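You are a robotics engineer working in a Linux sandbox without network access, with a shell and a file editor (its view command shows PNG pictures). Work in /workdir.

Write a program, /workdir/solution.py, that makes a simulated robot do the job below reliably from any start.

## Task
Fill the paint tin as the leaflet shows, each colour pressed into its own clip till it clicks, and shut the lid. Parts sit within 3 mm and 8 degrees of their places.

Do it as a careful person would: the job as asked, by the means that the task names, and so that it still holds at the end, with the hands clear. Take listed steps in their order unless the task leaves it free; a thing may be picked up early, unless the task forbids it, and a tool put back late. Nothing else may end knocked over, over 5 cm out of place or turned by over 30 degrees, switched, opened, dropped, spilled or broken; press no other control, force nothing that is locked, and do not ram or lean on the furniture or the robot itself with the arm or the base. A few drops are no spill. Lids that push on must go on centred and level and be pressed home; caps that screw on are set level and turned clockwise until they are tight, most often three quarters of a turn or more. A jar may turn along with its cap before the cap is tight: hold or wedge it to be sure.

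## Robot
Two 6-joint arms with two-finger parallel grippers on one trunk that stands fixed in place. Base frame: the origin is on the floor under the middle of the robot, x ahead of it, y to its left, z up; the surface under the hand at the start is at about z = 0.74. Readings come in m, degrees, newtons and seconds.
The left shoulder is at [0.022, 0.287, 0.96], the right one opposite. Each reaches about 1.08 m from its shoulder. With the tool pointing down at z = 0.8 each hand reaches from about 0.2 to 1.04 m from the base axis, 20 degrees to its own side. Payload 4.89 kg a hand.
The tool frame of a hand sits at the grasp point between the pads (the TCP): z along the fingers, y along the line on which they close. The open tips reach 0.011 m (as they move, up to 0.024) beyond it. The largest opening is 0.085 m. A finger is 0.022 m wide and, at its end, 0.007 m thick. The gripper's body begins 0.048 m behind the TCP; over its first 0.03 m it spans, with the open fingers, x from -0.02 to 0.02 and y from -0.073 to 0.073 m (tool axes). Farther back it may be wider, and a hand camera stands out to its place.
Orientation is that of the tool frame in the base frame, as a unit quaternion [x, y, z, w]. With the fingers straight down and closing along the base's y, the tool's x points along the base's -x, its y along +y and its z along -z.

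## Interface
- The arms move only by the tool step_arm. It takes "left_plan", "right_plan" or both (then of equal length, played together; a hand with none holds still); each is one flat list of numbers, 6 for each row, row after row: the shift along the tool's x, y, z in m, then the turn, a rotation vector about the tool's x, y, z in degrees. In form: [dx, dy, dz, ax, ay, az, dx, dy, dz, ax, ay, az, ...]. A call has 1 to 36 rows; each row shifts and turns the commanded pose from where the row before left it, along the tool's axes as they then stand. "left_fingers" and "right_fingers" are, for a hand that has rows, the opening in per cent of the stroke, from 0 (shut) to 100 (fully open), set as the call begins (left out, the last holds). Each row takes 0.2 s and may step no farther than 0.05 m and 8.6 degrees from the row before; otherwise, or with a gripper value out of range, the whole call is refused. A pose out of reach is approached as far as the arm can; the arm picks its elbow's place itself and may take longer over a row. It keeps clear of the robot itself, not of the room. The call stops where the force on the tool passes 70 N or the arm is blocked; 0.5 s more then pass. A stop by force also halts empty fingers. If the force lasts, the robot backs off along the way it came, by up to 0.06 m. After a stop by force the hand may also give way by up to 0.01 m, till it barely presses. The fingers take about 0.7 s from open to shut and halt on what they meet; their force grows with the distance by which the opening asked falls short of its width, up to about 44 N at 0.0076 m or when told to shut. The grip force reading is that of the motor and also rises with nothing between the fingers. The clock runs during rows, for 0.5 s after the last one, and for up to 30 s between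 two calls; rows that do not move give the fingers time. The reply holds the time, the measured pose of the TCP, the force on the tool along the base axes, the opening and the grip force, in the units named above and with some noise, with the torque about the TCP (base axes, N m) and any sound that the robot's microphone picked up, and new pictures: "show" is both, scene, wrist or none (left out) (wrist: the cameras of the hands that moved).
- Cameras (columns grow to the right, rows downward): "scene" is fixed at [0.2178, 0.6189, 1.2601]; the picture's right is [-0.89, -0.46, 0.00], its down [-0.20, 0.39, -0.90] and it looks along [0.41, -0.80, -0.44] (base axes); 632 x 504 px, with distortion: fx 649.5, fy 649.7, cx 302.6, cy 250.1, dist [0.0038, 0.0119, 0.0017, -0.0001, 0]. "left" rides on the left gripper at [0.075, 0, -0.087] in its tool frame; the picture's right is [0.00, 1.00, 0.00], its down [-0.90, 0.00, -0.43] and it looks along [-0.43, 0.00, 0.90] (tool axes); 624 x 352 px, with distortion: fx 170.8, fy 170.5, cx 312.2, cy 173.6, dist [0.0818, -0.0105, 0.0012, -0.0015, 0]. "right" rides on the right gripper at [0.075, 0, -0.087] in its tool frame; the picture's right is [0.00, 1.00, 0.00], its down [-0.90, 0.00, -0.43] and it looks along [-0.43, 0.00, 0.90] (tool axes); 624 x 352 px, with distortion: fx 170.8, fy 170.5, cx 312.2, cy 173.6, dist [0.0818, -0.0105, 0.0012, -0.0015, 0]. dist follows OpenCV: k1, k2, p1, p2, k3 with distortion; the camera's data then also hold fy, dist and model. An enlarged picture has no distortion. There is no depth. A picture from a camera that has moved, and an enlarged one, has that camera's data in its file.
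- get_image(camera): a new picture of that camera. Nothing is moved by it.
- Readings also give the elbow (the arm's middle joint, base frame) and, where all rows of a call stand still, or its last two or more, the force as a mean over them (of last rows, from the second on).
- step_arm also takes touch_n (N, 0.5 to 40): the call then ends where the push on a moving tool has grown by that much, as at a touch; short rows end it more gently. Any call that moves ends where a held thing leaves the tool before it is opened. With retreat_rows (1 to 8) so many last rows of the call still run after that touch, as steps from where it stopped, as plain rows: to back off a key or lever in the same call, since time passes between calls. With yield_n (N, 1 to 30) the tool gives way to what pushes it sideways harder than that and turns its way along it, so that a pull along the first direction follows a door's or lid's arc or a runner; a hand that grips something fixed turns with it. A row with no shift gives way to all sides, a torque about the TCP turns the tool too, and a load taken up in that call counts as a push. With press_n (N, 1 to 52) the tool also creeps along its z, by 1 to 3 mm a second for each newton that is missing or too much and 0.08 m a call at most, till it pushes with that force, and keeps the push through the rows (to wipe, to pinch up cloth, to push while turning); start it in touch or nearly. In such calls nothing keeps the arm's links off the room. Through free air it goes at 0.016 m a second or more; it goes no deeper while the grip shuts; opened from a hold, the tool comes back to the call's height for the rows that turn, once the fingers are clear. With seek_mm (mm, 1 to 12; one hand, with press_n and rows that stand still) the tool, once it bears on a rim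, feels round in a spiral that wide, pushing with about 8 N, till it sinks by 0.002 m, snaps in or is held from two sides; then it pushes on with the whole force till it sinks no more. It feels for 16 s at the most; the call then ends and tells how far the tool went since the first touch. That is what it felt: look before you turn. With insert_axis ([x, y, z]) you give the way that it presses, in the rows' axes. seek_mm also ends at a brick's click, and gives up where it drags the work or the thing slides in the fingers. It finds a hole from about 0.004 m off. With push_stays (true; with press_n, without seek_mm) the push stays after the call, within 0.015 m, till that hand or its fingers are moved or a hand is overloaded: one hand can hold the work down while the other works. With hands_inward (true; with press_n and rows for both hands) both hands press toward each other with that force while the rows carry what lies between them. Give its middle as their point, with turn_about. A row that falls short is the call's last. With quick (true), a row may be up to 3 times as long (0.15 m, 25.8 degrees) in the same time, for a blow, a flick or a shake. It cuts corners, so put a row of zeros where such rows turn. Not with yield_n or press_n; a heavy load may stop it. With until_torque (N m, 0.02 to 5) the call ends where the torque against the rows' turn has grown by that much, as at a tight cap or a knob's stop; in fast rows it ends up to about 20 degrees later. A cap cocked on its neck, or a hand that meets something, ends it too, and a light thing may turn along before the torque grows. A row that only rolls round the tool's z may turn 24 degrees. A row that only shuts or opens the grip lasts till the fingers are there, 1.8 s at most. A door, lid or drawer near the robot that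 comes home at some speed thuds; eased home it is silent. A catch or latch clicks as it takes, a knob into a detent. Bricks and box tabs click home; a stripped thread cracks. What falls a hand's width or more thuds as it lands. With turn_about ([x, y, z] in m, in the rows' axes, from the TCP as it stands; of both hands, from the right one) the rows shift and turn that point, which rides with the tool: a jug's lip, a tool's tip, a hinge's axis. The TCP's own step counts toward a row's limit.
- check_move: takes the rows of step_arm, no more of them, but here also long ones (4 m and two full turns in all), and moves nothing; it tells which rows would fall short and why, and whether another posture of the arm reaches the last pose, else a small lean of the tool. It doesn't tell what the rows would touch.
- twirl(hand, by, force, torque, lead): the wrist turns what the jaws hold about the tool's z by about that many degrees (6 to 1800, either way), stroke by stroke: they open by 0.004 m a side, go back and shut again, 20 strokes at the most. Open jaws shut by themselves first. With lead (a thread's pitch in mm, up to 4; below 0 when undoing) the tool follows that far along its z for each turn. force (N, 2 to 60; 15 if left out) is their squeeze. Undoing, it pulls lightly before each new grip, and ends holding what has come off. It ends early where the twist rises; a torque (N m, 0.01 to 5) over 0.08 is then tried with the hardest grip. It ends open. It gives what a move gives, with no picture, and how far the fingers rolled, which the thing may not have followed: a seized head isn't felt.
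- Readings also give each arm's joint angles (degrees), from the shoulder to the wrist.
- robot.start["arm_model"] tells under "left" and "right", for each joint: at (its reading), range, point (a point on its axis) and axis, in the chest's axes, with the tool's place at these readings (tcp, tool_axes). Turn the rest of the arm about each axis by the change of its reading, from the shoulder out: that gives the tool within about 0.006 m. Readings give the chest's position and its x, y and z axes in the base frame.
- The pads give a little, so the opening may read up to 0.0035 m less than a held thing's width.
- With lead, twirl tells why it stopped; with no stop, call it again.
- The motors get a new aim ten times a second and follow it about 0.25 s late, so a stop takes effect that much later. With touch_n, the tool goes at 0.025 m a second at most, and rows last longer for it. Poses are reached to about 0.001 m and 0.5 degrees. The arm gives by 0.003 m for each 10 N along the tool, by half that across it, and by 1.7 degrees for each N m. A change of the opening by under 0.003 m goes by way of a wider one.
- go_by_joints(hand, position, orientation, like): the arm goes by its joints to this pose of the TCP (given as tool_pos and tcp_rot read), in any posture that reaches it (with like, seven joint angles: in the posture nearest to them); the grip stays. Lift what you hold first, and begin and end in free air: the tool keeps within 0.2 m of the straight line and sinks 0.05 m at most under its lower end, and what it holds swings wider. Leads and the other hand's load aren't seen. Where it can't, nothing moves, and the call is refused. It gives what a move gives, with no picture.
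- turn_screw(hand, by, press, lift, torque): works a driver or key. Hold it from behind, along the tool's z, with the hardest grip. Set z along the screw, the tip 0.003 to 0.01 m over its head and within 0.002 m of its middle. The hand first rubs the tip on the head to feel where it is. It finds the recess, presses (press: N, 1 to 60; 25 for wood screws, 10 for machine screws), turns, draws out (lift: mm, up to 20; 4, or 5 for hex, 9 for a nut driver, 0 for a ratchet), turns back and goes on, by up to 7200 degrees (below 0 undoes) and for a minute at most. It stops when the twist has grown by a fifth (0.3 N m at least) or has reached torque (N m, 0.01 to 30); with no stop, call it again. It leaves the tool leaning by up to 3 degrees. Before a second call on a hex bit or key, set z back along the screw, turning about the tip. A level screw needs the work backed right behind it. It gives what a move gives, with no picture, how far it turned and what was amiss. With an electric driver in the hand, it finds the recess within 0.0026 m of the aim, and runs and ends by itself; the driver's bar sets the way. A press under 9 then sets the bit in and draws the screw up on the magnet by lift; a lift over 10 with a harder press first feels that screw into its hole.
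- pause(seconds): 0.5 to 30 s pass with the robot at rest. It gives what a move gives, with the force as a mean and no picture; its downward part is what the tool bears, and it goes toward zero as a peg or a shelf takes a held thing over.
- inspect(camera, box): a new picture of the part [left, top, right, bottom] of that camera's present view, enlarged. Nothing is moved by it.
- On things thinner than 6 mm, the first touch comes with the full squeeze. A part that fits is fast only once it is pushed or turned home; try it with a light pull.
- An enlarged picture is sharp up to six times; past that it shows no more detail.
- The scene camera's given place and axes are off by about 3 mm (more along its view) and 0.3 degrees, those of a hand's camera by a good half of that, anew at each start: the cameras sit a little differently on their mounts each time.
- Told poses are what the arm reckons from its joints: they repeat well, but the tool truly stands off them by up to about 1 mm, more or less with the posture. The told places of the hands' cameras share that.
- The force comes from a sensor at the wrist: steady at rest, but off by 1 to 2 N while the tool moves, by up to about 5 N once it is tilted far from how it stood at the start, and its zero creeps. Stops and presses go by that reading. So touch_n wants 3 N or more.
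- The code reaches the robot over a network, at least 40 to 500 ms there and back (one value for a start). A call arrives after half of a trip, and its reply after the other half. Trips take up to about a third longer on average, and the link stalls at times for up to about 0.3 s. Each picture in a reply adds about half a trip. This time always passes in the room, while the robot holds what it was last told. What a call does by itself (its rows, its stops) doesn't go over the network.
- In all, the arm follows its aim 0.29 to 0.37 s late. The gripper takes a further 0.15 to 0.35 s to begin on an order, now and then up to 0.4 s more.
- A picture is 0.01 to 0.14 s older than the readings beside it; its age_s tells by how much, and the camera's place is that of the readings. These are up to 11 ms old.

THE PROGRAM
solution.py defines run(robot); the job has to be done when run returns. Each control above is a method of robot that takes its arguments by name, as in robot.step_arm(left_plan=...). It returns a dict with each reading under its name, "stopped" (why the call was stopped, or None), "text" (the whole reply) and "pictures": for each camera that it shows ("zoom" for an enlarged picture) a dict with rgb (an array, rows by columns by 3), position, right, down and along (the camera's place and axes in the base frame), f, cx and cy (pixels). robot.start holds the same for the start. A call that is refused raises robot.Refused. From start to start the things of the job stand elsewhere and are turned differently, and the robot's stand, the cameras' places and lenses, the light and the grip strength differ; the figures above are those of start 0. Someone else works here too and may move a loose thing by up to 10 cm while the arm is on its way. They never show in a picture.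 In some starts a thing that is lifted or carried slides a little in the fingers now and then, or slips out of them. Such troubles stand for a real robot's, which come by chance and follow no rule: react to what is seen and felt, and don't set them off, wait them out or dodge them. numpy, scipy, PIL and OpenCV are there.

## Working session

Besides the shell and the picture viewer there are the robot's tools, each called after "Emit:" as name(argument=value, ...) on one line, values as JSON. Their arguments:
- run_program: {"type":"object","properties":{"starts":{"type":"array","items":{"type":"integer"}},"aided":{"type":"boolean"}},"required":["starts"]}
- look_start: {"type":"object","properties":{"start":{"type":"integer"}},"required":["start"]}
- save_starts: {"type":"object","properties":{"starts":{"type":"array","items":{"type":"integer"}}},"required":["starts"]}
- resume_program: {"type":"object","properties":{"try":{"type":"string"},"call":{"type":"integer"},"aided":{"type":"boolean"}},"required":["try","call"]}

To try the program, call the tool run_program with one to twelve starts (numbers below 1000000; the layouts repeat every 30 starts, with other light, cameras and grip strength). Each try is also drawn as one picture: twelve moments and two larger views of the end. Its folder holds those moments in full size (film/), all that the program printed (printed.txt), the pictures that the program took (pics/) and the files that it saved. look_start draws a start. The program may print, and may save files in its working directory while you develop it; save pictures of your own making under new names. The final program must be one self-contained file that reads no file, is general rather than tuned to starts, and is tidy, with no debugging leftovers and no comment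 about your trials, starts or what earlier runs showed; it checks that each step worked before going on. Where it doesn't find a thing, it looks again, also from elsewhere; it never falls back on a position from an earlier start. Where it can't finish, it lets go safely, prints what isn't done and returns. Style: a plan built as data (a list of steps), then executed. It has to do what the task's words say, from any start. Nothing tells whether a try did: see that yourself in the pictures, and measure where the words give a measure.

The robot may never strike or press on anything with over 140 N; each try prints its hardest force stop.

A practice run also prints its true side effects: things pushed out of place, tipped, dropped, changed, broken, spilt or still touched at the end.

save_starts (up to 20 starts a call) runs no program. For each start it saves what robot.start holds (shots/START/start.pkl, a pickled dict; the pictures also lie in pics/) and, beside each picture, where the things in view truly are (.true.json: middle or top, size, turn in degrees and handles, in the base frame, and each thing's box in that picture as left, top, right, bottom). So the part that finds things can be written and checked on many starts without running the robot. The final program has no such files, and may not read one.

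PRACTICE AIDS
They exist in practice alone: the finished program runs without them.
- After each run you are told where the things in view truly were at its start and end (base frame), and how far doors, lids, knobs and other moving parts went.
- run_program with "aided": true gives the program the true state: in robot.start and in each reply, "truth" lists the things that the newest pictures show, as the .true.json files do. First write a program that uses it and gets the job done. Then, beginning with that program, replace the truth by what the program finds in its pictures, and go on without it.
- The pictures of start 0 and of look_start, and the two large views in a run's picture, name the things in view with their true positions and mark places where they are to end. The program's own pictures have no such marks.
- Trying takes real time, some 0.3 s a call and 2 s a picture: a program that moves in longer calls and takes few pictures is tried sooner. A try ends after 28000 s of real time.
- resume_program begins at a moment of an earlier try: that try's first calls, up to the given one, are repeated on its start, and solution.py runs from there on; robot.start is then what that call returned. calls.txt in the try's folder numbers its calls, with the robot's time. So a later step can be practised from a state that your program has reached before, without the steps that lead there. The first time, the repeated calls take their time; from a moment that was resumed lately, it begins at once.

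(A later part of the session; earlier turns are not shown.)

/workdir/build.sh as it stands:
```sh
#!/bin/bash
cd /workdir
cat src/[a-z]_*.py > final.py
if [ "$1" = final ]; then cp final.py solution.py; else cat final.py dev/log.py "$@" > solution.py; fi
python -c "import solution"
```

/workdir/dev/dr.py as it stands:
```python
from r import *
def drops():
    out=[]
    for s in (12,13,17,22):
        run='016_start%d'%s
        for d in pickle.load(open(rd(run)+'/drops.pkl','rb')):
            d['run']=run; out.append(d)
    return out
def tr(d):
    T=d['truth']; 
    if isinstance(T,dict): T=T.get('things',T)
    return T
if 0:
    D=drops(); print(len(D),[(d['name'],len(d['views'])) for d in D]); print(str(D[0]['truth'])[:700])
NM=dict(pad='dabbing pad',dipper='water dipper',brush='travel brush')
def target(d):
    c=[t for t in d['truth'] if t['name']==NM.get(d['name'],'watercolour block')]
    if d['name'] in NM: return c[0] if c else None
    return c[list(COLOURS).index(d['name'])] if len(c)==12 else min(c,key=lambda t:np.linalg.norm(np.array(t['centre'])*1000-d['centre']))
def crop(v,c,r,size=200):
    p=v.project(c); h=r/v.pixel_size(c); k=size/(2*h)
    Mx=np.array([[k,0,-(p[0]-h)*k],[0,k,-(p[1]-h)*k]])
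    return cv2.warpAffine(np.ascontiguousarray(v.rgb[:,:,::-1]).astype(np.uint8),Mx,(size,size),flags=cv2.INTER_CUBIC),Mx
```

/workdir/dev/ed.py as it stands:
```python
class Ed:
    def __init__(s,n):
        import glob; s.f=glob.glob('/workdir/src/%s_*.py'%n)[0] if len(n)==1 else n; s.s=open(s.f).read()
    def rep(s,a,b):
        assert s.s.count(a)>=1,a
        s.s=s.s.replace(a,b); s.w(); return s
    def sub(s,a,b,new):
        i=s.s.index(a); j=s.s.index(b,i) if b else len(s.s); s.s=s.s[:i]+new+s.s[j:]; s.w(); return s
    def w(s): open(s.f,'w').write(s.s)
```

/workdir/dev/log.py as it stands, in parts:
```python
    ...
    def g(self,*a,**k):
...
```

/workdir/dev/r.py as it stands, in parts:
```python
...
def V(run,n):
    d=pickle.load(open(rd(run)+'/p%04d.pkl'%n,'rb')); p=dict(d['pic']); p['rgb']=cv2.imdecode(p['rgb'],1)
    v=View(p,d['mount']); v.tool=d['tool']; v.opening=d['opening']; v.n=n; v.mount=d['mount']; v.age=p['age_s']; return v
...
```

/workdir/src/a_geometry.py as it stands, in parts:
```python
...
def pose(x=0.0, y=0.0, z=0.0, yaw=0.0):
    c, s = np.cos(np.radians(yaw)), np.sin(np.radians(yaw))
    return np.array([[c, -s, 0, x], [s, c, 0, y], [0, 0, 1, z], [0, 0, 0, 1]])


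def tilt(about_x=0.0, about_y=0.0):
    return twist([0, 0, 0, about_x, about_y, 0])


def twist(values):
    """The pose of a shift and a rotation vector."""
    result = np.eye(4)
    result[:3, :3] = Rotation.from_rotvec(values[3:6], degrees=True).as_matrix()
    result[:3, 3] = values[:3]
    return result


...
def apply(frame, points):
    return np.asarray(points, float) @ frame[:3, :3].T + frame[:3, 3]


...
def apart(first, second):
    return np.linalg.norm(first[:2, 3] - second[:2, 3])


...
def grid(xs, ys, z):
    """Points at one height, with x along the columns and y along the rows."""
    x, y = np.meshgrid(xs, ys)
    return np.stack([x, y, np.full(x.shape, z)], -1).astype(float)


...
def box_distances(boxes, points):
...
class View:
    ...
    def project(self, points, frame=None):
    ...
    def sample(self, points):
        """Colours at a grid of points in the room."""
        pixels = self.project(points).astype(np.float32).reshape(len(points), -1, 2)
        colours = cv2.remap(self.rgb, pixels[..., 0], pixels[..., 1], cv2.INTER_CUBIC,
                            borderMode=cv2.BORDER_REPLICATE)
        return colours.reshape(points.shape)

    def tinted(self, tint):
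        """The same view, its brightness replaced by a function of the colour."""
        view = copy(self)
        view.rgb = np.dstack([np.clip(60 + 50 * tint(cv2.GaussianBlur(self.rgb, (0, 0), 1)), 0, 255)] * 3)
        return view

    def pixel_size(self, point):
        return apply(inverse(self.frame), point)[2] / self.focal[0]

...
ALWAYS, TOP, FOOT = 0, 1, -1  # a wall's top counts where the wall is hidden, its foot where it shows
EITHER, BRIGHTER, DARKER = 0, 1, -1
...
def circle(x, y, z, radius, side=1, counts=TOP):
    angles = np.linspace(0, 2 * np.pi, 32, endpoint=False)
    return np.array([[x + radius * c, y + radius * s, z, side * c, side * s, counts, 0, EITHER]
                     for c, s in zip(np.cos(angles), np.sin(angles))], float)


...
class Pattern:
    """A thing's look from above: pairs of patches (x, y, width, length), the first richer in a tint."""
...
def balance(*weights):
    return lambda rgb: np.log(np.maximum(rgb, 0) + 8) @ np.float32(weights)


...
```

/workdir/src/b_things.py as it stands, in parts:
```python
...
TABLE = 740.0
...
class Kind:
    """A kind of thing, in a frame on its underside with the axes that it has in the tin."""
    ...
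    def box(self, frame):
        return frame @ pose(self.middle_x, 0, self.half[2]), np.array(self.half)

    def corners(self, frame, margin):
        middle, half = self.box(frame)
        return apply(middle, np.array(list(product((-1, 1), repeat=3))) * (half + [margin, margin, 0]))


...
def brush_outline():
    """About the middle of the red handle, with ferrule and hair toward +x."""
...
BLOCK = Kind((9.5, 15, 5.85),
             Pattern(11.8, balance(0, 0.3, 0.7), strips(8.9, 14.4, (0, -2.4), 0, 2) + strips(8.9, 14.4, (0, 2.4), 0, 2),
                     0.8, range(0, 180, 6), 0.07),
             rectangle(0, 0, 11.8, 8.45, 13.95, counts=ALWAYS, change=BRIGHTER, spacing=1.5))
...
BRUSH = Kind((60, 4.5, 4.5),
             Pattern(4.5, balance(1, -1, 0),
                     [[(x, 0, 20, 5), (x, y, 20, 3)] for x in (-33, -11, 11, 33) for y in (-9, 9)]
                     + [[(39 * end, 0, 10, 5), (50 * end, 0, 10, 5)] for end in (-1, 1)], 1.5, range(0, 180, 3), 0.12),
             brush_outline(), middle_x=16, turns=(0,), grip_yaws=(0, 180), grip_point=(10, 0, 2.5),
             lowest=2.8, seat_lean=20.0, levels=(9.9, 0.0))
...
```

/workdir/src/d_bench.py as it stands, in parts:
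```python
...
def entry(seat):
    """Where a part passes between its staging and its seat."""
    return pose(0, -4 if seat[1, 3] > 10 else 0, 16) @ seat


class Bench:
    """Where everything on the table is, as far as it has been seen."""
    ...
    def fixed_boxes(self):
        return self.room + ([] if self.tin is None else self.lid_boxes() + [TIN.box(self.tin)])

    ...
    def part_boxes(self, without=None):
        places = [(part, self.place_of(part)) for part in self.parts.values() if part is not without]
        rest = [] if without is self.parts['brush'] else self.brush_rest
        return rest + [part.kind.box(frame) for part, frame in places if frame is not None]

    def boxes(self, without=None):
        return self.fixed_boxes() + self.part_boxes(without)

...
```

View /workdir/v/a.png

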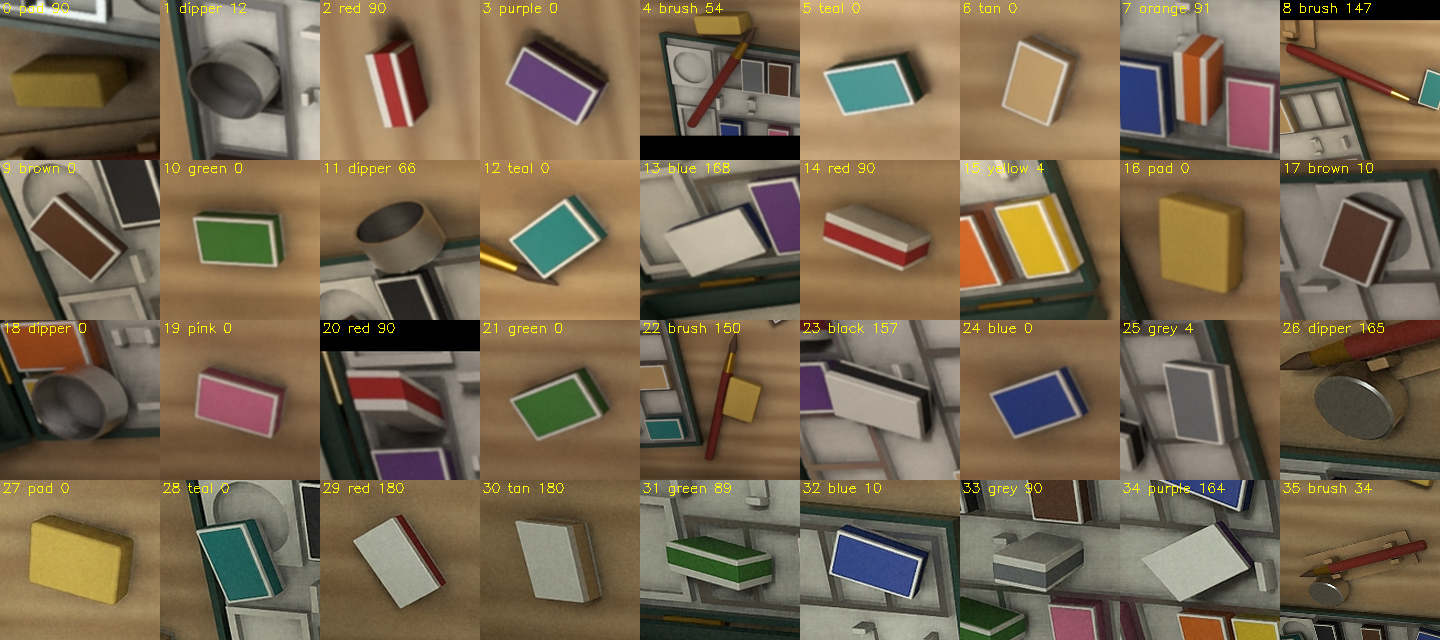

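```bash
cd /workdir && git init -q 2>/dev/null; mv src/e_job.py src/f_job.py; mv src/d_bench.py src/e_bench.py; mv src/c_hands.py src/d_hands.py; mv src/b_things.py src/c_things.py
cat > src/b_fallen.py <<'E'


# ---------------------------------------------------------------- finding a thing that lies any way up


@dataclass
class Solid:
    """A thing's look from all sides, about its middle."""
    edges: np.ndarray  # for each sample: point, direction, and the normals of the faces that meet there
    radii: np.ndarray  # where not zero, the sample is the contour of a cylinder about that line
    marks: np.ndarray  # for each: two points and their face's normal
    evidence: object  # from the colours at a mark's points: how much they speak for this way round
    tint: object = None


def box_edges(half):
    rows = []
    for axis, first, second, share in product(range(3), (-1, 1), (-1, 1), (-0.75, 0, 0.75)):
        along, one, other = np.roll(np.eye(3), -axis, 0) * [[1], [first], [second]]
        rows.append([(share * along + one + other) * half, along, one, other])
    return np.array(rows), np.zeros(len(rows))


def cylinder_edges(axis, radius, half_length, around, lengthwise):
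    along, one, other = np.roll(np.eye(3), -axis, 0)
    outward = [np.cos(a) * one + np.sin(a) * other for a in np.arange(around) * 2 * np.pi / around]
    rims = [[radius * out + half_length * end, np.cross(along, out), out, end]
            for out in outward for end in (along, -along)]
    sides = [[share * half_length * along, along, one, -one] for share in np.linspace(-0.85, 0.85, lengthwise)]
    return np.array(rims + 2 * sides), np.repeat([0, radius, -radius], [len(rims), lengthwise, lengthwise])


def edge_field(view, blur):
    """For each pixel, how clear an edge is there, with twice its normal's angle as the phase."""
    smooth = cv2.GaussianBlur(view.rgb, (0, 0), 0.8)
    slopes = (cv2.Scharr(smooth, -1, 1, 0) + 1j * cv2.Scharr(smooth, -1, 0, 1)) / 32
    field = (slopes ** 2).sum(2) / (1.8 + smooth.mean(2) / 70) ** 2
    field *= abs(field) ** 0.1 / (abs(field) + 3)
    field = ndimage.gaussian_filter(field, blur)
    return np.pad(field / (abs(field) + 0.5) * 1.5, 1)


def edge_score(view, field, solid, turns, places):
    """For many poses at once, how well the solid's edges lie on those of a picture."""
    to_camera = view.frame[:3, :3].T
    local = np.einsum('nij,kfj->fink', np.float32(to_camera @ turns), np.float32(solid.edges), optimize=True)
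    points, along = local[0] + np.float32(to_camera @ (places - view.frame[:3, 3]).T)[:, :, None], local[1]
    shown = np.minimum((points * local[2]).sum(0), (points * local[3]).sum(0)) <= 0
    across = np.cross(points, along, axis=0)
    length = np.linalg.norm(across, axis=0) + 1e-6
    points += across * (np.float32(solid.radii) / length)
    column, row = (np.clip(points[k] / points[2] * view.focal[k] + view.middle[k] + 1.5, 0, view.size[k] + 1)
                   for k in (0, 1))
    normal = across[0] - 1j * across[1]
    agreement = (field[row.astype(int), column.astype(int)] * (normal / (abs(normal) + 1e-6)) ** 2).real
    weights = shown * length
    return (agreement * weights).sum(1) / weights.sum(1)


def mark_score(view, solid, frame):
    points = apply(frame, solid.marks[:, :2])
    to_eye = view.frame[:3, 3] - frame[:3, 3]
    facing = solid.marks[:, 2] @ frame[:3, :3].T @ to_eye / np.linalg.norm(to_eye)
    colours = view.sample(points)
    return np.clip(facing - 0.2, 0, 0.5) @ solid.evidence(colours[:, 0], colours[:, 1])


def locate_solid(views, solid, turns, places, possible):
    """Improve many guesses at random, keeping ever fewer; gives the best pose and its score."""
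    random = np.random.default_rng(0)
    pictures = [view.tinted(solid.tint) if solid.tint else view for view in views]
    for blur, kept, rounds in ((1.6, 4000, 25), (1.0, 600, 60), (0.6, 150, 80), (0.3, 30, 80)):
        fields = [edge_field(view, blur / view.pixel_size(places[0])) for view in pictures]

        def scored(some_turns, some_places):
            return np.mean([edge_score(*pair, solid, some_turns, some_places) for pair in zip(pictures, fields)], 0)

        scores = np.concatenate([scored(turns[k:k + 2000], places[k:k + 2000]) for k in range(0, len(turns), 2000)])
        best = np.argsort(-scores)[:kept]
        turns, places, scores = turns[best], places[best], scores[best]
        for _ in range(rounds):
            steps = random.normal(size=(2, len(best), 3)) * random.uniform(0.1, 1.4, (2, len(best), 1)) * blur
            new_turns = Rotation.from_rotvec(steps[0] / abs(solid.edges[:, 0]).max()).as_matrix() @ turns
            new_places = places + steps[1] * [0.6, 0.6, 1.4]
            new_scores = scored(new_turns, new_places)
            better = (new_scores > scores) & possible(new_turns, new_places)
            turns[better], places[better], scores[better] = new_turns[better], new_places[better], new_scores[better]
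    frame = pose(*places[scores.argmax()])
    frame[:3, :3] = turns[scores.argmax()]
    return frame, scores.max()
E
cd dev; python - <<'E'
from ed import Ed
c=Ed('c')
c.rep("    outline: np.ndarray\n","    outline: np.ndarray\n    solid: Solid = None\n    axle: int = None  # the axis about which it is round\n")
c.rep("TIN = Kind(",'''def block_solid():
    """The paint is darker than the rim around it, and the label darker than the pan under it."""
    marks = []
    for (x, y), share in product(((1, 0), (-1, 0), (0, 1), (0, -1)), (-0.5, 0, 0.5)):
        out = np.array([x, y, 0])
        border = (out + share * np.cross(UP, out)) * [9.5, 15, 0]
        marks += [[border - 0.6 * out + 6 * UP, border - 3 * out + 6 * UP, UP], [border - 4.2 * UP, border + UP, out]]
    return Solid(*box_edges([9.3, 14.8, 5.8]), np.array(marks),
                 lambda white, paint: np.tanh(4 * (WHITENESS(white) - WHITENESS(paint))))


def dipper_solid():
    """Its mouth is shaded unevenly, its underside plain."""
    ring = circle(0, 0, 7.5, 9)[:, :3]
    marks = [[point, other, UP] for point, other in zip(ring, np.roll(ring, 11, 0))]
    return Solid(*cylinder_edges(2, 13.8, 7.3, 16, 2), np.array(marks),
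                 lambda one, other: np.minimum(abs(WHITENESS(one) - WHITENESS(other)), 0.25) - 0.085)


def brush_solid():
    """The red handle; ferrule and hair are darker than what lies beside them."""
    marks = [[[x, y, 0], [x, 0, 0], UP] for x in range(48, 70, 3) for y in (-7, 7)]
    return Solid(*cylinder_edges(0, 4.25, 44, 6, 10), np.array(marks),
                 lambda ground, hair: np.tanh(4 * (WHITENESS(ground) - WHITENESS(hair))), REDNESS)


WHITENESS, REDNESS, SPONGE_TINT = balance(0, 0.3, 0.7), balance(1, -1, 0), balance(0, 1, -1)
TIN = Kind(''')
c.rep("Pattern(11.8, balance(0, 0.3, 0.7),","Pattern(11.8, WHITENESS,").rep("Pattern(4.5, balance(1, -1, 0),","Pattern(4.5, REDNESS,")
c.rep("change=BRIGHTER, spacing=1.5))","change=BRIGHTER, spacing=1.5), block_solid())")
c.rep("(1.5, FOOT))]), edge_tint=balance(0, 1, -1), squeeze=3.5)","(1.5, FOOT))]),\n           Solid(*box_edges([12.6, 16.6, 6.6]), np.array([[UP] * 3]), lambda *_: np.ones(1), SPONGE_TINT),\n           edge_tint=SPONGE_TINT, squeeze=3.5)")
c.rep("for radius in (12.8, 14)]),\n","for radius in (12.8, 14)]), dipper_solid(), 2,\n")
c.rep("brush_outline(), middle_x=16, turns=(0,), grip_yaws=(0, 180), grip_point=(10, 0, 2.5),\n             ","brush_outline(), brush_solid(), 0, middle_x=16, turns=(0,), grip_yaws=(0, 180),\n             grip_point=(10, 0, 2.5), ")
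c.rep("def face_colour(",'''def fallen_guesses(kind, centre, radius, boxes, count=300000):
    """Random turns of a part, mostly nearly on a face, and places of its middle where it rests on the boxes."""
    random = np.random.default_rng(0)
    faces = Rotation.from_rotvec([[0, 0, 0], [0, 0, 0], [0, 90, 0], [90, 0, 0]], degrees=True)
    faces = faces[random.integers(1 if kind is BRUSH else 4, size=count)]
    leans = random.normal(size=(count, 3)) * random.choice([0, 2, 7], (count, 1)) / max(kind.half)
    turns = Rotation.from_rotvec(np.outer(random.uniform(0, 2 * np.pi, count), UP)) * Rotation.from_rotvec(leans) * faces
    turns, places = turns.as_matrix(), centre + random.uniform(-radius, radius, (count, 3))
    line = np.arange(-radius - 80, radius + 81)
    cells = grid(centre[0] + line, centre[1] + line, TABLE)
    heights = np.max([z * (box_distances(boxes, cells + z * UP) < 0) for z in range(26)], axis=0)
    points = places[:, None] * [1, 1, 0] + kind.solid.edges[::2, 0] @ turns.transpose(0, 2, 1)
    column, row = np.rint(points[..., :2] - cells[0, 0, :2]).astype(int).transpose(2, 0, 1)
    places[:, 2] = (TABLE + heights[row, column] - points[..., 2]).max(1) + random.uniform(-3, 1, count)
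    return turns, places


def locate_fallen(views, kind, centre, radius, boxes):
    """The pose of a part that lies any way up near a centre, among the boxes, and how clearly it shows."""
    def possible(turns, places):
        lowest = places[:, 2] + (turns[:, 2] @ kind.solid.edges[:, 0].T).min(1)
        return (lowest > TABLE - 1.5) & (lowest < TABLE + 23) & (box_distances(boxes, places) > -0.5)

    middle, score = locate_solid(views, kind.solid, *fallen_guesses(kind, centre, radius, boxes), possible)
    if kind.axle is not None:
        spins = [middle @ twist(np.r_[0, 0, 0, angle * np.eye(3)[kind.axle]]) for angle in range(0, 360, 2)]
        middle = max(spins, key=lambda spun: spun[2, 2 - kind.axle])
    other_way = pose(yaw=180) if kind is BRUSH else tilt(about_y=180)
    middle = max((middle, middle @ other_way), key=lambda way: sum(mark_score(view, kind.solid, way) for view in views))
    return middle @ pose(z=-kind.half[2]), score


def face_colour(''')
Ed('a').rep("# ---------------------------------------------------------------- poses\n","# ---------------------------------------------------------------- poses\n\nUP = np.array([0.0, 0.0, 1.0])\n")
E
cat > t7.py <<'E'
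import os; os.environ['OMP_NUM_THREADS']='1'; os.environ['OPENBLAS_NUM_THREADS']='1'
from dr import *
import time
from multiprocessing import Pool
cv2.setNumThreads(1)
D=drops()
def one(run):
    known={}; out=[]
    for i,d in enumerate(D):
        if d['run']!=run: continue
        b=Bench([]); b.tin=d['tin']; b.room=d['room']; b.brush_rest=d['rest']
        for n,p in b.parts.items(): p.seated=n in d['seated']; p.frame=d['frames'][n] if d['frames'][n] is not None else known.get(n)
        part=b.parts[d['name']]; vs=[V(run,n) for n in d['views']]; t0=time.time()
        f,s=locate_fallen(vs,part.kind,d['centre'],65,b.boxes(without=part))
        known[d['name']]=f; t=target(d); mid=f@pose(z=part.kind.half[2]); ow=pose(yaw=180) if part.kind is BRUSH else tilt(0,180)
        ev=[sum(mark_score(v,part.kind.solid,w) for v in vs) for w in (mid,mid@ow)]
        part.frame=f
        s2=locate_fallen(vs,part.kind,d['centre'],65,[(q,h+[4,4,0]) if np.allclose(q,part.kind.box(f)[0]) else (q,h) for q,h in b.boxes()])[1] if len(sys.argv)>1 else 0
        out.append((i,f,'%2d %-7s s %.2f (%.2f) err %s tilt %3.0f/%3d ev %.1f %.1f %.0fs'%(i,d['name'],s,s2,(part.kind.box(f)[0][:3,3]-1000*np.array(t['centre'])).round(1),np.degrees(np.arccos(f[2,2])),t['tilt'],*ev,time.time()-t0)))
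    return out
R=sum(Pool(4).map(one,sorted({d['run'] for d in D})),[])
for i,f,t in R: print(t)
pickle.dump(R,open('t7.pkl','wb'))
E
cd ..; ./build.sh; nproc; cd dev; python t7.py
```

```text
2
 0 pad     s 0.63 (0.00) err [ 1.1  2.5 -0.1] tilt  91/ 90 ev 0.2 0.0 23s
 1 dipper  s 0.82 (0.00) err [-1.9  0.5  0.3] tilt  15/ 12 ev 8.8 0.0 27s
 2 red     s 0.90 (0.00) err [0.2 1.4 0.6] tilt  90/ 90 ev 11.3 9.1 27s
 3 purple  s 0.93 (0.00) err [0.9 1.  1.2] tilt   2/  0 ev 14.1 3.9 22s
 4 brush   s 0.90 (0.00) err [ 24.1 -20.   -0. ] tilt   1/ 54 ev -3.0 -3.8 21s
 5 teal    s 0.99 (0.00) err [-0.8  1.4 -0.1] tilt   5/  0 ev 13.2 1.3 23s
 6 tan     s 0.92 (0.00) err [ 0.4 -0.1 -0.3] tilt   3/  0 ev 22.2 3.4 23s
 7 orange  s 0.84 (0.00) err [-0.5  0.2  0.4] tilt  91/ 91 ev 10.9 8.5 22s
 8 brush   s 0.76 (0.00) err [-1.3  1.   1.6] tilt   1/147 ev 12.1 2.3 21s
 9 brown   s 0.91 (0.00) err [-1.1  0.6  0. ] tilt   6/  0 ev 26.2 1.5 27s
10 green   s 0.97 (0.00) err [-1.2  0.3  1.3] tilt   5/  0 ev 24.3 3.9 29s
11 dipper  s 0.94 (0.00) err [-1.6  1.1  0.7] tilt  67/ 66 ev 1.9 0.0 23s
12 teal    s 0.94 (0.00) err [-1.9  1.   1.1] tilt   3/  0 ev 13.2 3.8 22s
13 blue    s 0.90 (0.00) err [-0.6  1.   0.4] tilt 168/168 ev 4.1 -5.4 23s
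14 red     s 0.88 (0.00) err [-1.3  0.4  1.2] tilt  90/ 90 ev 11.0 9.5 22s
15 yellow  s 1.04 (0.00) err [-1.6  0.9  0.4] tilt  11/  4 ev 25.8 3.9 22s
16 pad     s 0.67 (0.00) err [1.4 1.1 0.7] tilt   0/  0 ev 2.0 0.0 23s
17 brown   s 0.90 (0.00) err [ 1.   0.6 -1.6] tilt  18/ 10 ev 14.1 1.9 26s
18 dipper  s 0.95 (0.00) err [1.2 0.6 0.4] tilt   1/  0 ev 9.0 0.0 28s
19 pink    s 0.91 (0.00) err [ 1.  -0.3 -0.4] tilt   2/  0 ev 4.1 0.9 22s
20 red     s 0.85 (0.00) err [24.8 -2.8 -3.2] tilt 147/ 90 ev -0.1 -1.4 23s
21 green   s 0.93 (0.00) err [1.4 0.6 1.2] tilt   5/  0 ev 25.9 3.9 22s
22 brush   s 0.78 (0.00) err [1.8 0.8 0.7] tilt   1/150 ev 18.5 2.2 21s
23 black   s 0.81 (0.00) err [ 62.7 -29.6  -0.2] tilt  22/157 ev 5.8 -0.1 23s
24 blue    s 0.96 (0.00) err [0.4 0.7 0.7] tilt   4/  0 ev 18.3 3.2 11s
25 grey    s 0.91 (0.00) err [1.2 1.4 0.1] tilt  15/  4 ev 12.2 3.4 12s
26 dipper  s 0.90 (0.00) err [ 0.1  0.6 -0.5] tilt 166/165 ev 0.0 -2.2 23s
27 pad     s 0.77 (0.00) err [-0.1  0.7 -0.1] tilt   1/  0 ev 2.0 0.0 27s
28 teal    s 0.96 (0.00) err [0.4 0.8 0.4] tilt  10/  0 ev 19.0 3.7 28s
29 red     s 1.02 (0.00) err [0.6 0.9 0.4] tilt   1/180 ev 5.8 4.0 23s
30 tan     s 0.96 (0.00) err [ 0.   0.5 -0.2] tilt   2/180 ev 4.2 3.4 22s
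31 green   s 0.92 (0.00) err [ 0.6  0.4 -0. ] tilt  89/ 89 ev 10.3 9.4 22s
32 blue    s 0.98 (0.00) err [ 0.7  0.2 -0. ] tilt  14/ 10 ev 11.3 3.3 22s
33 grey    s 0.85 (0.00) err [0.2 1.1 1.1] tilt  89/ 90 ev 9.6 8.3 23s
34 purple  s 0.93 (0.00) err [0.3 0.7 0.4] tilt  16/164 ev 7.3 4.2 12s
35 brush   s 0.90 (0.00) err [0.3 0.6 0.8] tilt   1/ 34 ev 9.3 7.2 12s
```

```bash
cd /workdir/dev && python - <<'E'
from dr import *
D=drops(); R={i:f for i,f,t in pickle.load(open('t7.pkl','rb'))}
ims=[]
for i in (2,14,31,7):
    f=R[i]; sg=np.sign(f[2,0]); d=D[i]
    v=min((V(d['run'],n) for n in d['views']),key=lambda v:apart(v.frame,f))
    zs=np.arange(-2,14,.1); ys=np.arange(-17,17,.1)
    pts=np.stack([np.full((len(zs),len(ys)),9.5*sg),*np.meshgrid(ys,zs)],-1)
    c=v.sample(apply(f,pts)); b=c[:,70:-70,2].mean(1); g=np.gradient(b)
    from scipy.signal import find_peaks
    print(i,[(round(zs[k],1),round(g[k]*10)) for k in find_peaks(abs(g),height=3,distance=5)[0]])
    ims.append(np.clip(c,0,255).astype(np.uint8)[::-1,:,::-1])
top=np.hstack(ims)
rows=[]
for i in (20,23):
    d=D[i]; row=[]
    for n in d['views']:
        v=V(d['run'],n); im=np.ascontiguousarray(v.rgb[:,:,::-1].astype(np.uint8))
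        for p in v.project(BLOCK.corners(R[i],0)): cv2.circle(im,tuple(int(x) for x in p),3,(0,255,0),-1)
        row.append(cv2.resize(im,(340,230)))
    rows.append(np.hstack(row))
cv2.imwrite('../v/a.png',np.vstack([top]+rows))
E
```

```text
2 [(np.float64(0.0), 56), (np.float64(3.3), -90), (np.float64(9.4), 86), (np.float64(11.8), -84)]
14 [(np.float64(0.3), 151), (np.float64(3.6), -197), (np.float64(9.9), 190), (np.float64(11.9), -179)]
31 [(np.float64(-0.6), -62), (np.float64(0.1), 314), (np.float64(0.8), -36), (np.float64(2.5), 75), (np.float64(3.1), -447), (np.float64(3.7), 88), (np.float64(9.1), -79), (np.float64(9.7), 432), (np.float64(10.2), -78), (np.float64(10.7), 65), (np.float64(11.3), -340), (np.float64(11.9), 215), (np.float64(12.6), 162)]
7 [(np.float64(-0.2), 90), (np.float64(3.1), -106), (np.float64(9.3), 108), (np.float64(11.9), -98)]
```

View /workdir/v/a.png

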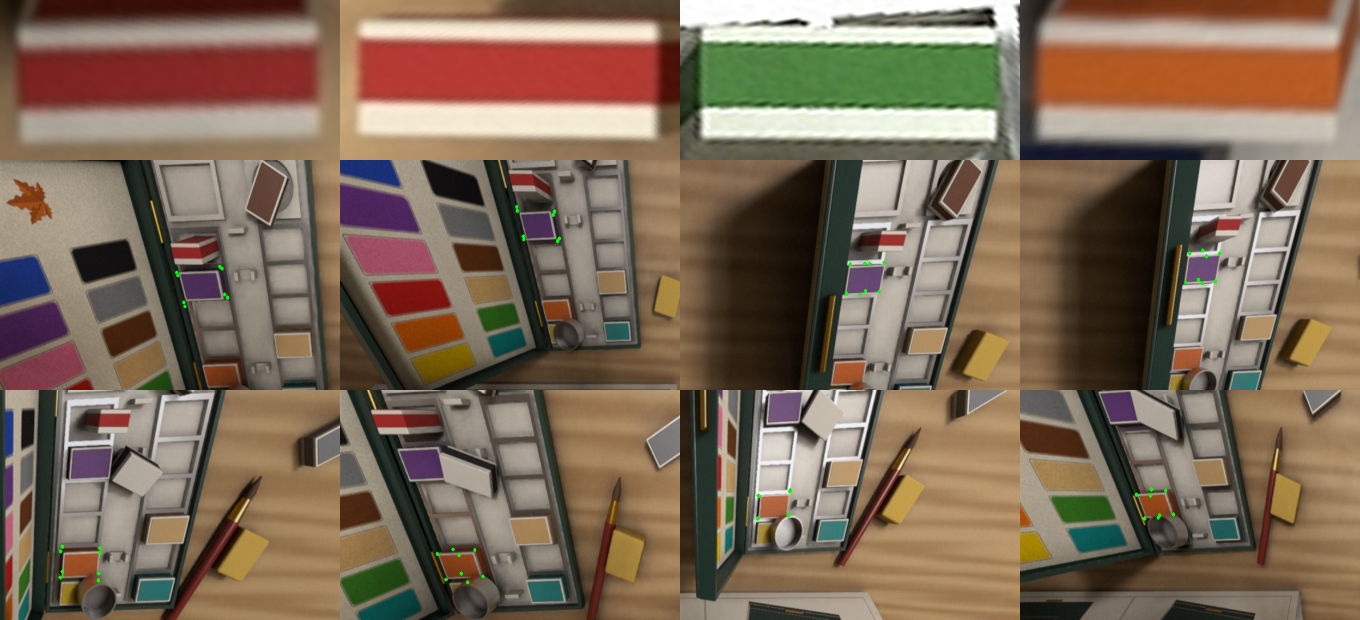

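```bash
cd /workdir/dev && python - <<'E'
from ed import Ed
b=Ed('b')
b.rep("    tint: object = None\n","    tint: object = None\n    other_way: tuple = (-1, 1, -1)  # the half turn that leaves its shape alike\n")
b.sub("def mark_score(","def locate_solid",'''def mark_score(view, solid, frame):
    to_eye = view.frame[:3, 3] - frame[:3, 3]
    facing = solid.marks[:, 2] @ frame[:3, :3].T @ to_eye / np.linalg.norm(to_eye)
    colours = view.sample(apply(frame, solid.marks[:, :2]))
    return np.mean(np.clip(2 * facing - 0.3, 0, 1) * solid.evidence(colours[:, 0], colours[:, 1]))


''')
b.sub("def locate_solid",None,'''def improve_guesses(views, solid, turns, places, possible, stages):
    """Vary many guesses at random, keeping ever fewer; gives the best pose and its score."""
    random = np.random.default_rng(0)
    views = [view.tinted(solid.tint) if solid.tint else view for view in views]
    for blur, kept, rounds in stages:
        fields = [edge_field(view, blur / view.pixel_size(places[0])) for view in views]

        def scored(some_turns, some_places):
            return np.mean([edge_score(*pair, solid, some_turns, some_places) for pair in zip(views, fields)], 0)

        scores = np.concatenate([scored(turns[k:k + 1000], places[k:k + 1000]) for k in range(0, len(turns), 1000)])
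        best = np.argsort(-scores)[:kept]
        turns, places, scores = turns[best], places[best], scores[best]
        for _ in range(rounds):
            steps = random.normal(size=(2, len(best), 3)) * random.uniform(0.1, 1.4, (2, len(best), 1)) * blur
            new_turns = Rotation.from_rotvec(steps[0] / abs(solid.edges[:, 0]).max()).as_matrix() @ turns
            new_places = places + steps[1] * [0.6, 0.6, 1.4]
            new_scores = scored(new_turns, new_places)
            better = (new_scores > scores) & possible(new_turns, new_places)
            turns[better], places[better], scores[better] = new_turns[better], new_places[better], new_scores[better]
    frame = pose(*places[scores.argmax()])
    frame[:3, :3] = turns[scores.argmax()]
    return frame, scores.max()
''')
c=Ed('c')
c.sub("def block_solid","def dipper_solid",'''def block_solid():
    """A white pan with a coloured band around it and the paint, darker than its rim, on top."""
    edges, marks = list(box_edges([9.4, 14.9, 5.85])[0]), []
    for (x, y), share in product(((1, 0), (-1, 0), (0, 1), (0, -1)), (-0.6, 0.6)):
        out, along = np.array([x, y, 0]), np.array([-y, x, 0])
        side = (out + share * along) * [9.5, 15, 0]
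        top = side + 5.9 * UP
        edges += [[side + z * UP, along, out, out] for z in (-2.7, 3.7)] + [[top - 1.05 * out, along, UP, UP]]
        marks.append([top - 0.6 * out, top - 3 * out, UP])
    return Solid(np.array(edges), np.zeros(len(edges)), np.array(marks),
                 lambda rim, paint: np.tanh(4 * (WHITENESS(rim) - WHITENESS(paint))) - 0.3)


''')
c.rep("np.minimum(abs(WHITENESS(one) - WHITENESS(other)), 0.25) - 0.085)","np.tanh(4 * abs(WHITENESS(one) - WHITENESS(other))) - 0.3)")
c.sub("def brush_solid","WHITENESS, RED",'''def brush_solid():
    """The red handle; the ferrule is yellower than what lies behind the other end."""
    marks = [[[x, 0, 0], [-x, 0, 0], UP] for x in range(48, 59, 2)]
    return Solid(*cylinder_edges(0, 4.25, 44, 6, 10), np.array(marks),
                 lambda ferrule, ground: SPONGE_TINT(ferrule) - SPONGE_TINT(ground), REDNESS, (-1, -1, 1))


''')
c.sub("def locate_fallen","def face_colour",'''def locate_fallen(views, kind, centre, radius, ground, neighbours):
    """The pose of a part that lies any way up near a centre, and how clearly it shows."""
    def possible(turns, places):
        lowest = places[:, 2] + (turns[:, 2] @ solid.edges[:, 0].T).min(1)
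        return (lowest > TABLE - 1.5) & (lowest < TABLE + 23) & (box_distances(neighbours, places) > kind.half[2] - 2)

    solid, found = kind.solid, []
    turns, places = fallen_guesses(kind, centre, radius, ground + neighbours)
    kept = possible(turns, places)
    rough, _ = improve_guesses(views, solid, turns[kept], places[kept], possible,
                               [(1.6, 3000, 25), (1.0, 500, 60), (0.6, 100, 80)])
    for way in ((1, 1, 1), solid.other_way):
        turns, places = np.tile(rough[:3, :3] * way, (20, 1, 1)), np.tile(rough[:3, 3], (20, 1))
        middle, score = improve_guesses(views, solid, turns, places, possible, [(0.6, 20, 60), (0.3, 10, 100)])
        if kind.axle is not None:
            spins = [middle @ twist(np.r_[0, 0, 0, angle * np.eye(3)[kind.axle]]) for angle in range(0, 360, 2)]
            middle = max(spins, key=lambda spun: spun[2, 2 - kind.axle])
        evidence = np.mean([mark_score(view, solid, middle) for view in views])
        found.append((score + 0.5 * evidence, middle @ pose(z=-kind.half[2]), score))
    return max(found, key=lambda entry: entry[0])[1:]


''')
c.rep("kind.solid.edges[::2, 0] @","kind.solid.edges[:36:2, 0] @").rep("count=300000","count=250000")
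t=Ed('/workdir/dev/t7.py')
t.rep("65,b.boxes(without=part))","65,b.fixed_boxes()+b.brush_rest,[x for x in b.part_boxes(part) if x[1][1]!=15 or x[1][0]!=50])")
t.rep("65,[(q,h+[4,4,0]) if np.allclose(q,part.kind.box(f)[0]) else (q,h) for q,h in b.boxes()])","65,b.fixed_boxes()+b.brush_rest,b.part_boxes()[1:])").rep("Pool(4)","Pool(2)")
t.rep("sum(mark_score(v,part.kind.solid,w) for v in vs)","np.mean([mark_score(v,part.kind.solid,w) for v in vs])").rep("ev %.1f %.1f","ev %.2f %.2f")
E
cd ..; ./build.sh; cd dev; timeout 570 python t7.py 2>&1 | tail -40
```

```text
 0 pad     s 0.62 (0.00) err [1.  2.8 0.2] tilt  91/ 90 ev 0.14 0.00 14s
 1 dipper  s 0.83 (0.00) err [-1.6  0.2  0.8] tilt  13/ 12 ev 0.56 0.00 9s
 2 red     s 0.96 (0.00) err [0.4 1.3 0.6] tilt  92/ 90 ev 0.16 0.03 11s
 3 purple  s 0.99 (0.00) err [0.8 0.5 0.4] tilt   2/  0 ev 0.66 0.00 12s
 4 brush   s 0.90 (0.00) err [-0.6  0.7  1.1] tilt   2/ 54 ev 0.51 -0.51 10s
 5 teal    s 1.05 (0.00) err [-0.9  1.8 -0.1] tilt   4/  0 ev 0.24 0.00 11s
 6 tan     s 0.96 (0.00) err [ 0.4 -0.4 -0.4] tilt   3/  0 ev 0.39 0.00 12s
 7 orange  s 0.90 (0.00) err [-0.4  0.   0.2] tilt  93/ 91 ev 0.13 -0.09 12s
 8 brush   s 0.76 (0.00) err [-1.3  1.   1.5] tilt   2/147 ev 0.39 -0.39 11s
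 9 brown   s 0.98 (0.00) err [-1.   0.6  0.2] tilt   5/  0 ev 0.64 0.00 12s
10 green   s 1.02 (0.00) err [-1.2  0.6  1.4] tilt   3/  0 ev 0.57 0.00 11s
11 dipper  s 0.94 (0.00) err [-1.8  1.1  0.6] tilt  68/ 66 ev 0.13 0.00 9s
12 teal    s 1.00 (0.00) err [-1.7  0.7  0.5] tilt   3/  0 ev 0.34 0.00 13s
13 blue    s 0.95 (0.00) err [-0.8  1.1  0.5] tilt 170/168 ev 0.00 -0.63 13s
14 red     s 0.95 (0.00) err [-1.3  0.5  1.1] tilt  90/ 90 ev 0.06 -0.01 13s
15 yellow  s 1.05 (0.00) err [-1.4  0.9  0.2] tilt  10/  4 ev 0.65 0.00 11s
16 pad     s 0.68 (0.00) err [1.5 1.1 0.7] tilt   1/  0 ev 1.00 0.00 10s
17 brown   s 0.96 (0.00) err [ 0.6  0.9 -0.2] tilt  13/ 10 ev 0.68 0.00 14s
18 dipper  s 0.94 (0.00) err [1.  0.8 0.6] tilt   2/  0 ev 0.55 0.00 10s
19 pink    s 0.95 (0.00) err [ 1.1  0.4 -0.1] tilt   2/  0 ev 0.18 0.00 11s
20 red     s 0.84 (0.00) err [1.3 0.3 0.8] tilt  90/ 90 ev 0.00 -0.01 13s
21 green   s 0.99 (0.00) err [1.3 0.5 1.2] tilt   2/  0 ev 0.64 0.00 12s
22 brush   s 0.79 (0.00) err [1.9 0.5 0.8] tilt   0/150 ev 0.72 -0.72 9s
23 black   s 0.83 (0.00) err [0.9 1.6 0.5] tilt 161/157 ev 0.00 -0.38 12s
24 blue    s 1.00 (0.00) err [0.7 0.7 0.4] tilt   3/  0 ev 0.45 0.00 13s
25 grey    s 0.95 (0.00) err [ 1.4  0.6 -0.1] tilt   5/  4 ev 0.43 0.00 12s
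26 dipper  s 0.89 (0.00) err [ 0.3  0.6 -0.8] tilt 166/165 ev 0.00 -0.11 10s
27 pad     s 0.76 (0.00) err [ 0.   0.7 -0.3] tilt   1/  0 ev 1.00 0.00 10s
28 teal    s 1.01 (0.00) err [0.4 1.1 0.3] tilt   4/  0 ev 0.34 0.00 13s
29 red     s 1.05 (0.00) err [0.7 0.7 0.5] tilt 179/180 ev 0.00 -0.28 12s
30 tan     s 0.97 (0.00) err [-0.2  0.6  0.1] tilt 179/180 ev 0.00 -0.13 11s
31 green   s 0.98 (0.00) err [0.7 0.5 0. ] tilt  89/ 89 ev 0.04 -0.04 12s
32 blue    s 1.02 (0.00) err [ 0.8  0.1 -0.1] tilt  13/ 10 ev 0.25 0.00 13s
33 grey    s 0.91 (0.00) err [0.  0.9 0.7] tilt  90/ 90 ev 0.01 0.03 13s
34 purple  s 0.98 (0.00) err [0.3 0.7 0.4] tilt 164/164 ev 0.00 -0.24 12s
35 brush   s 0.90 (0.00) err [0.3 0.3 0.9] tilt   0/ 34 ev 0.70 -0.70 8s
```

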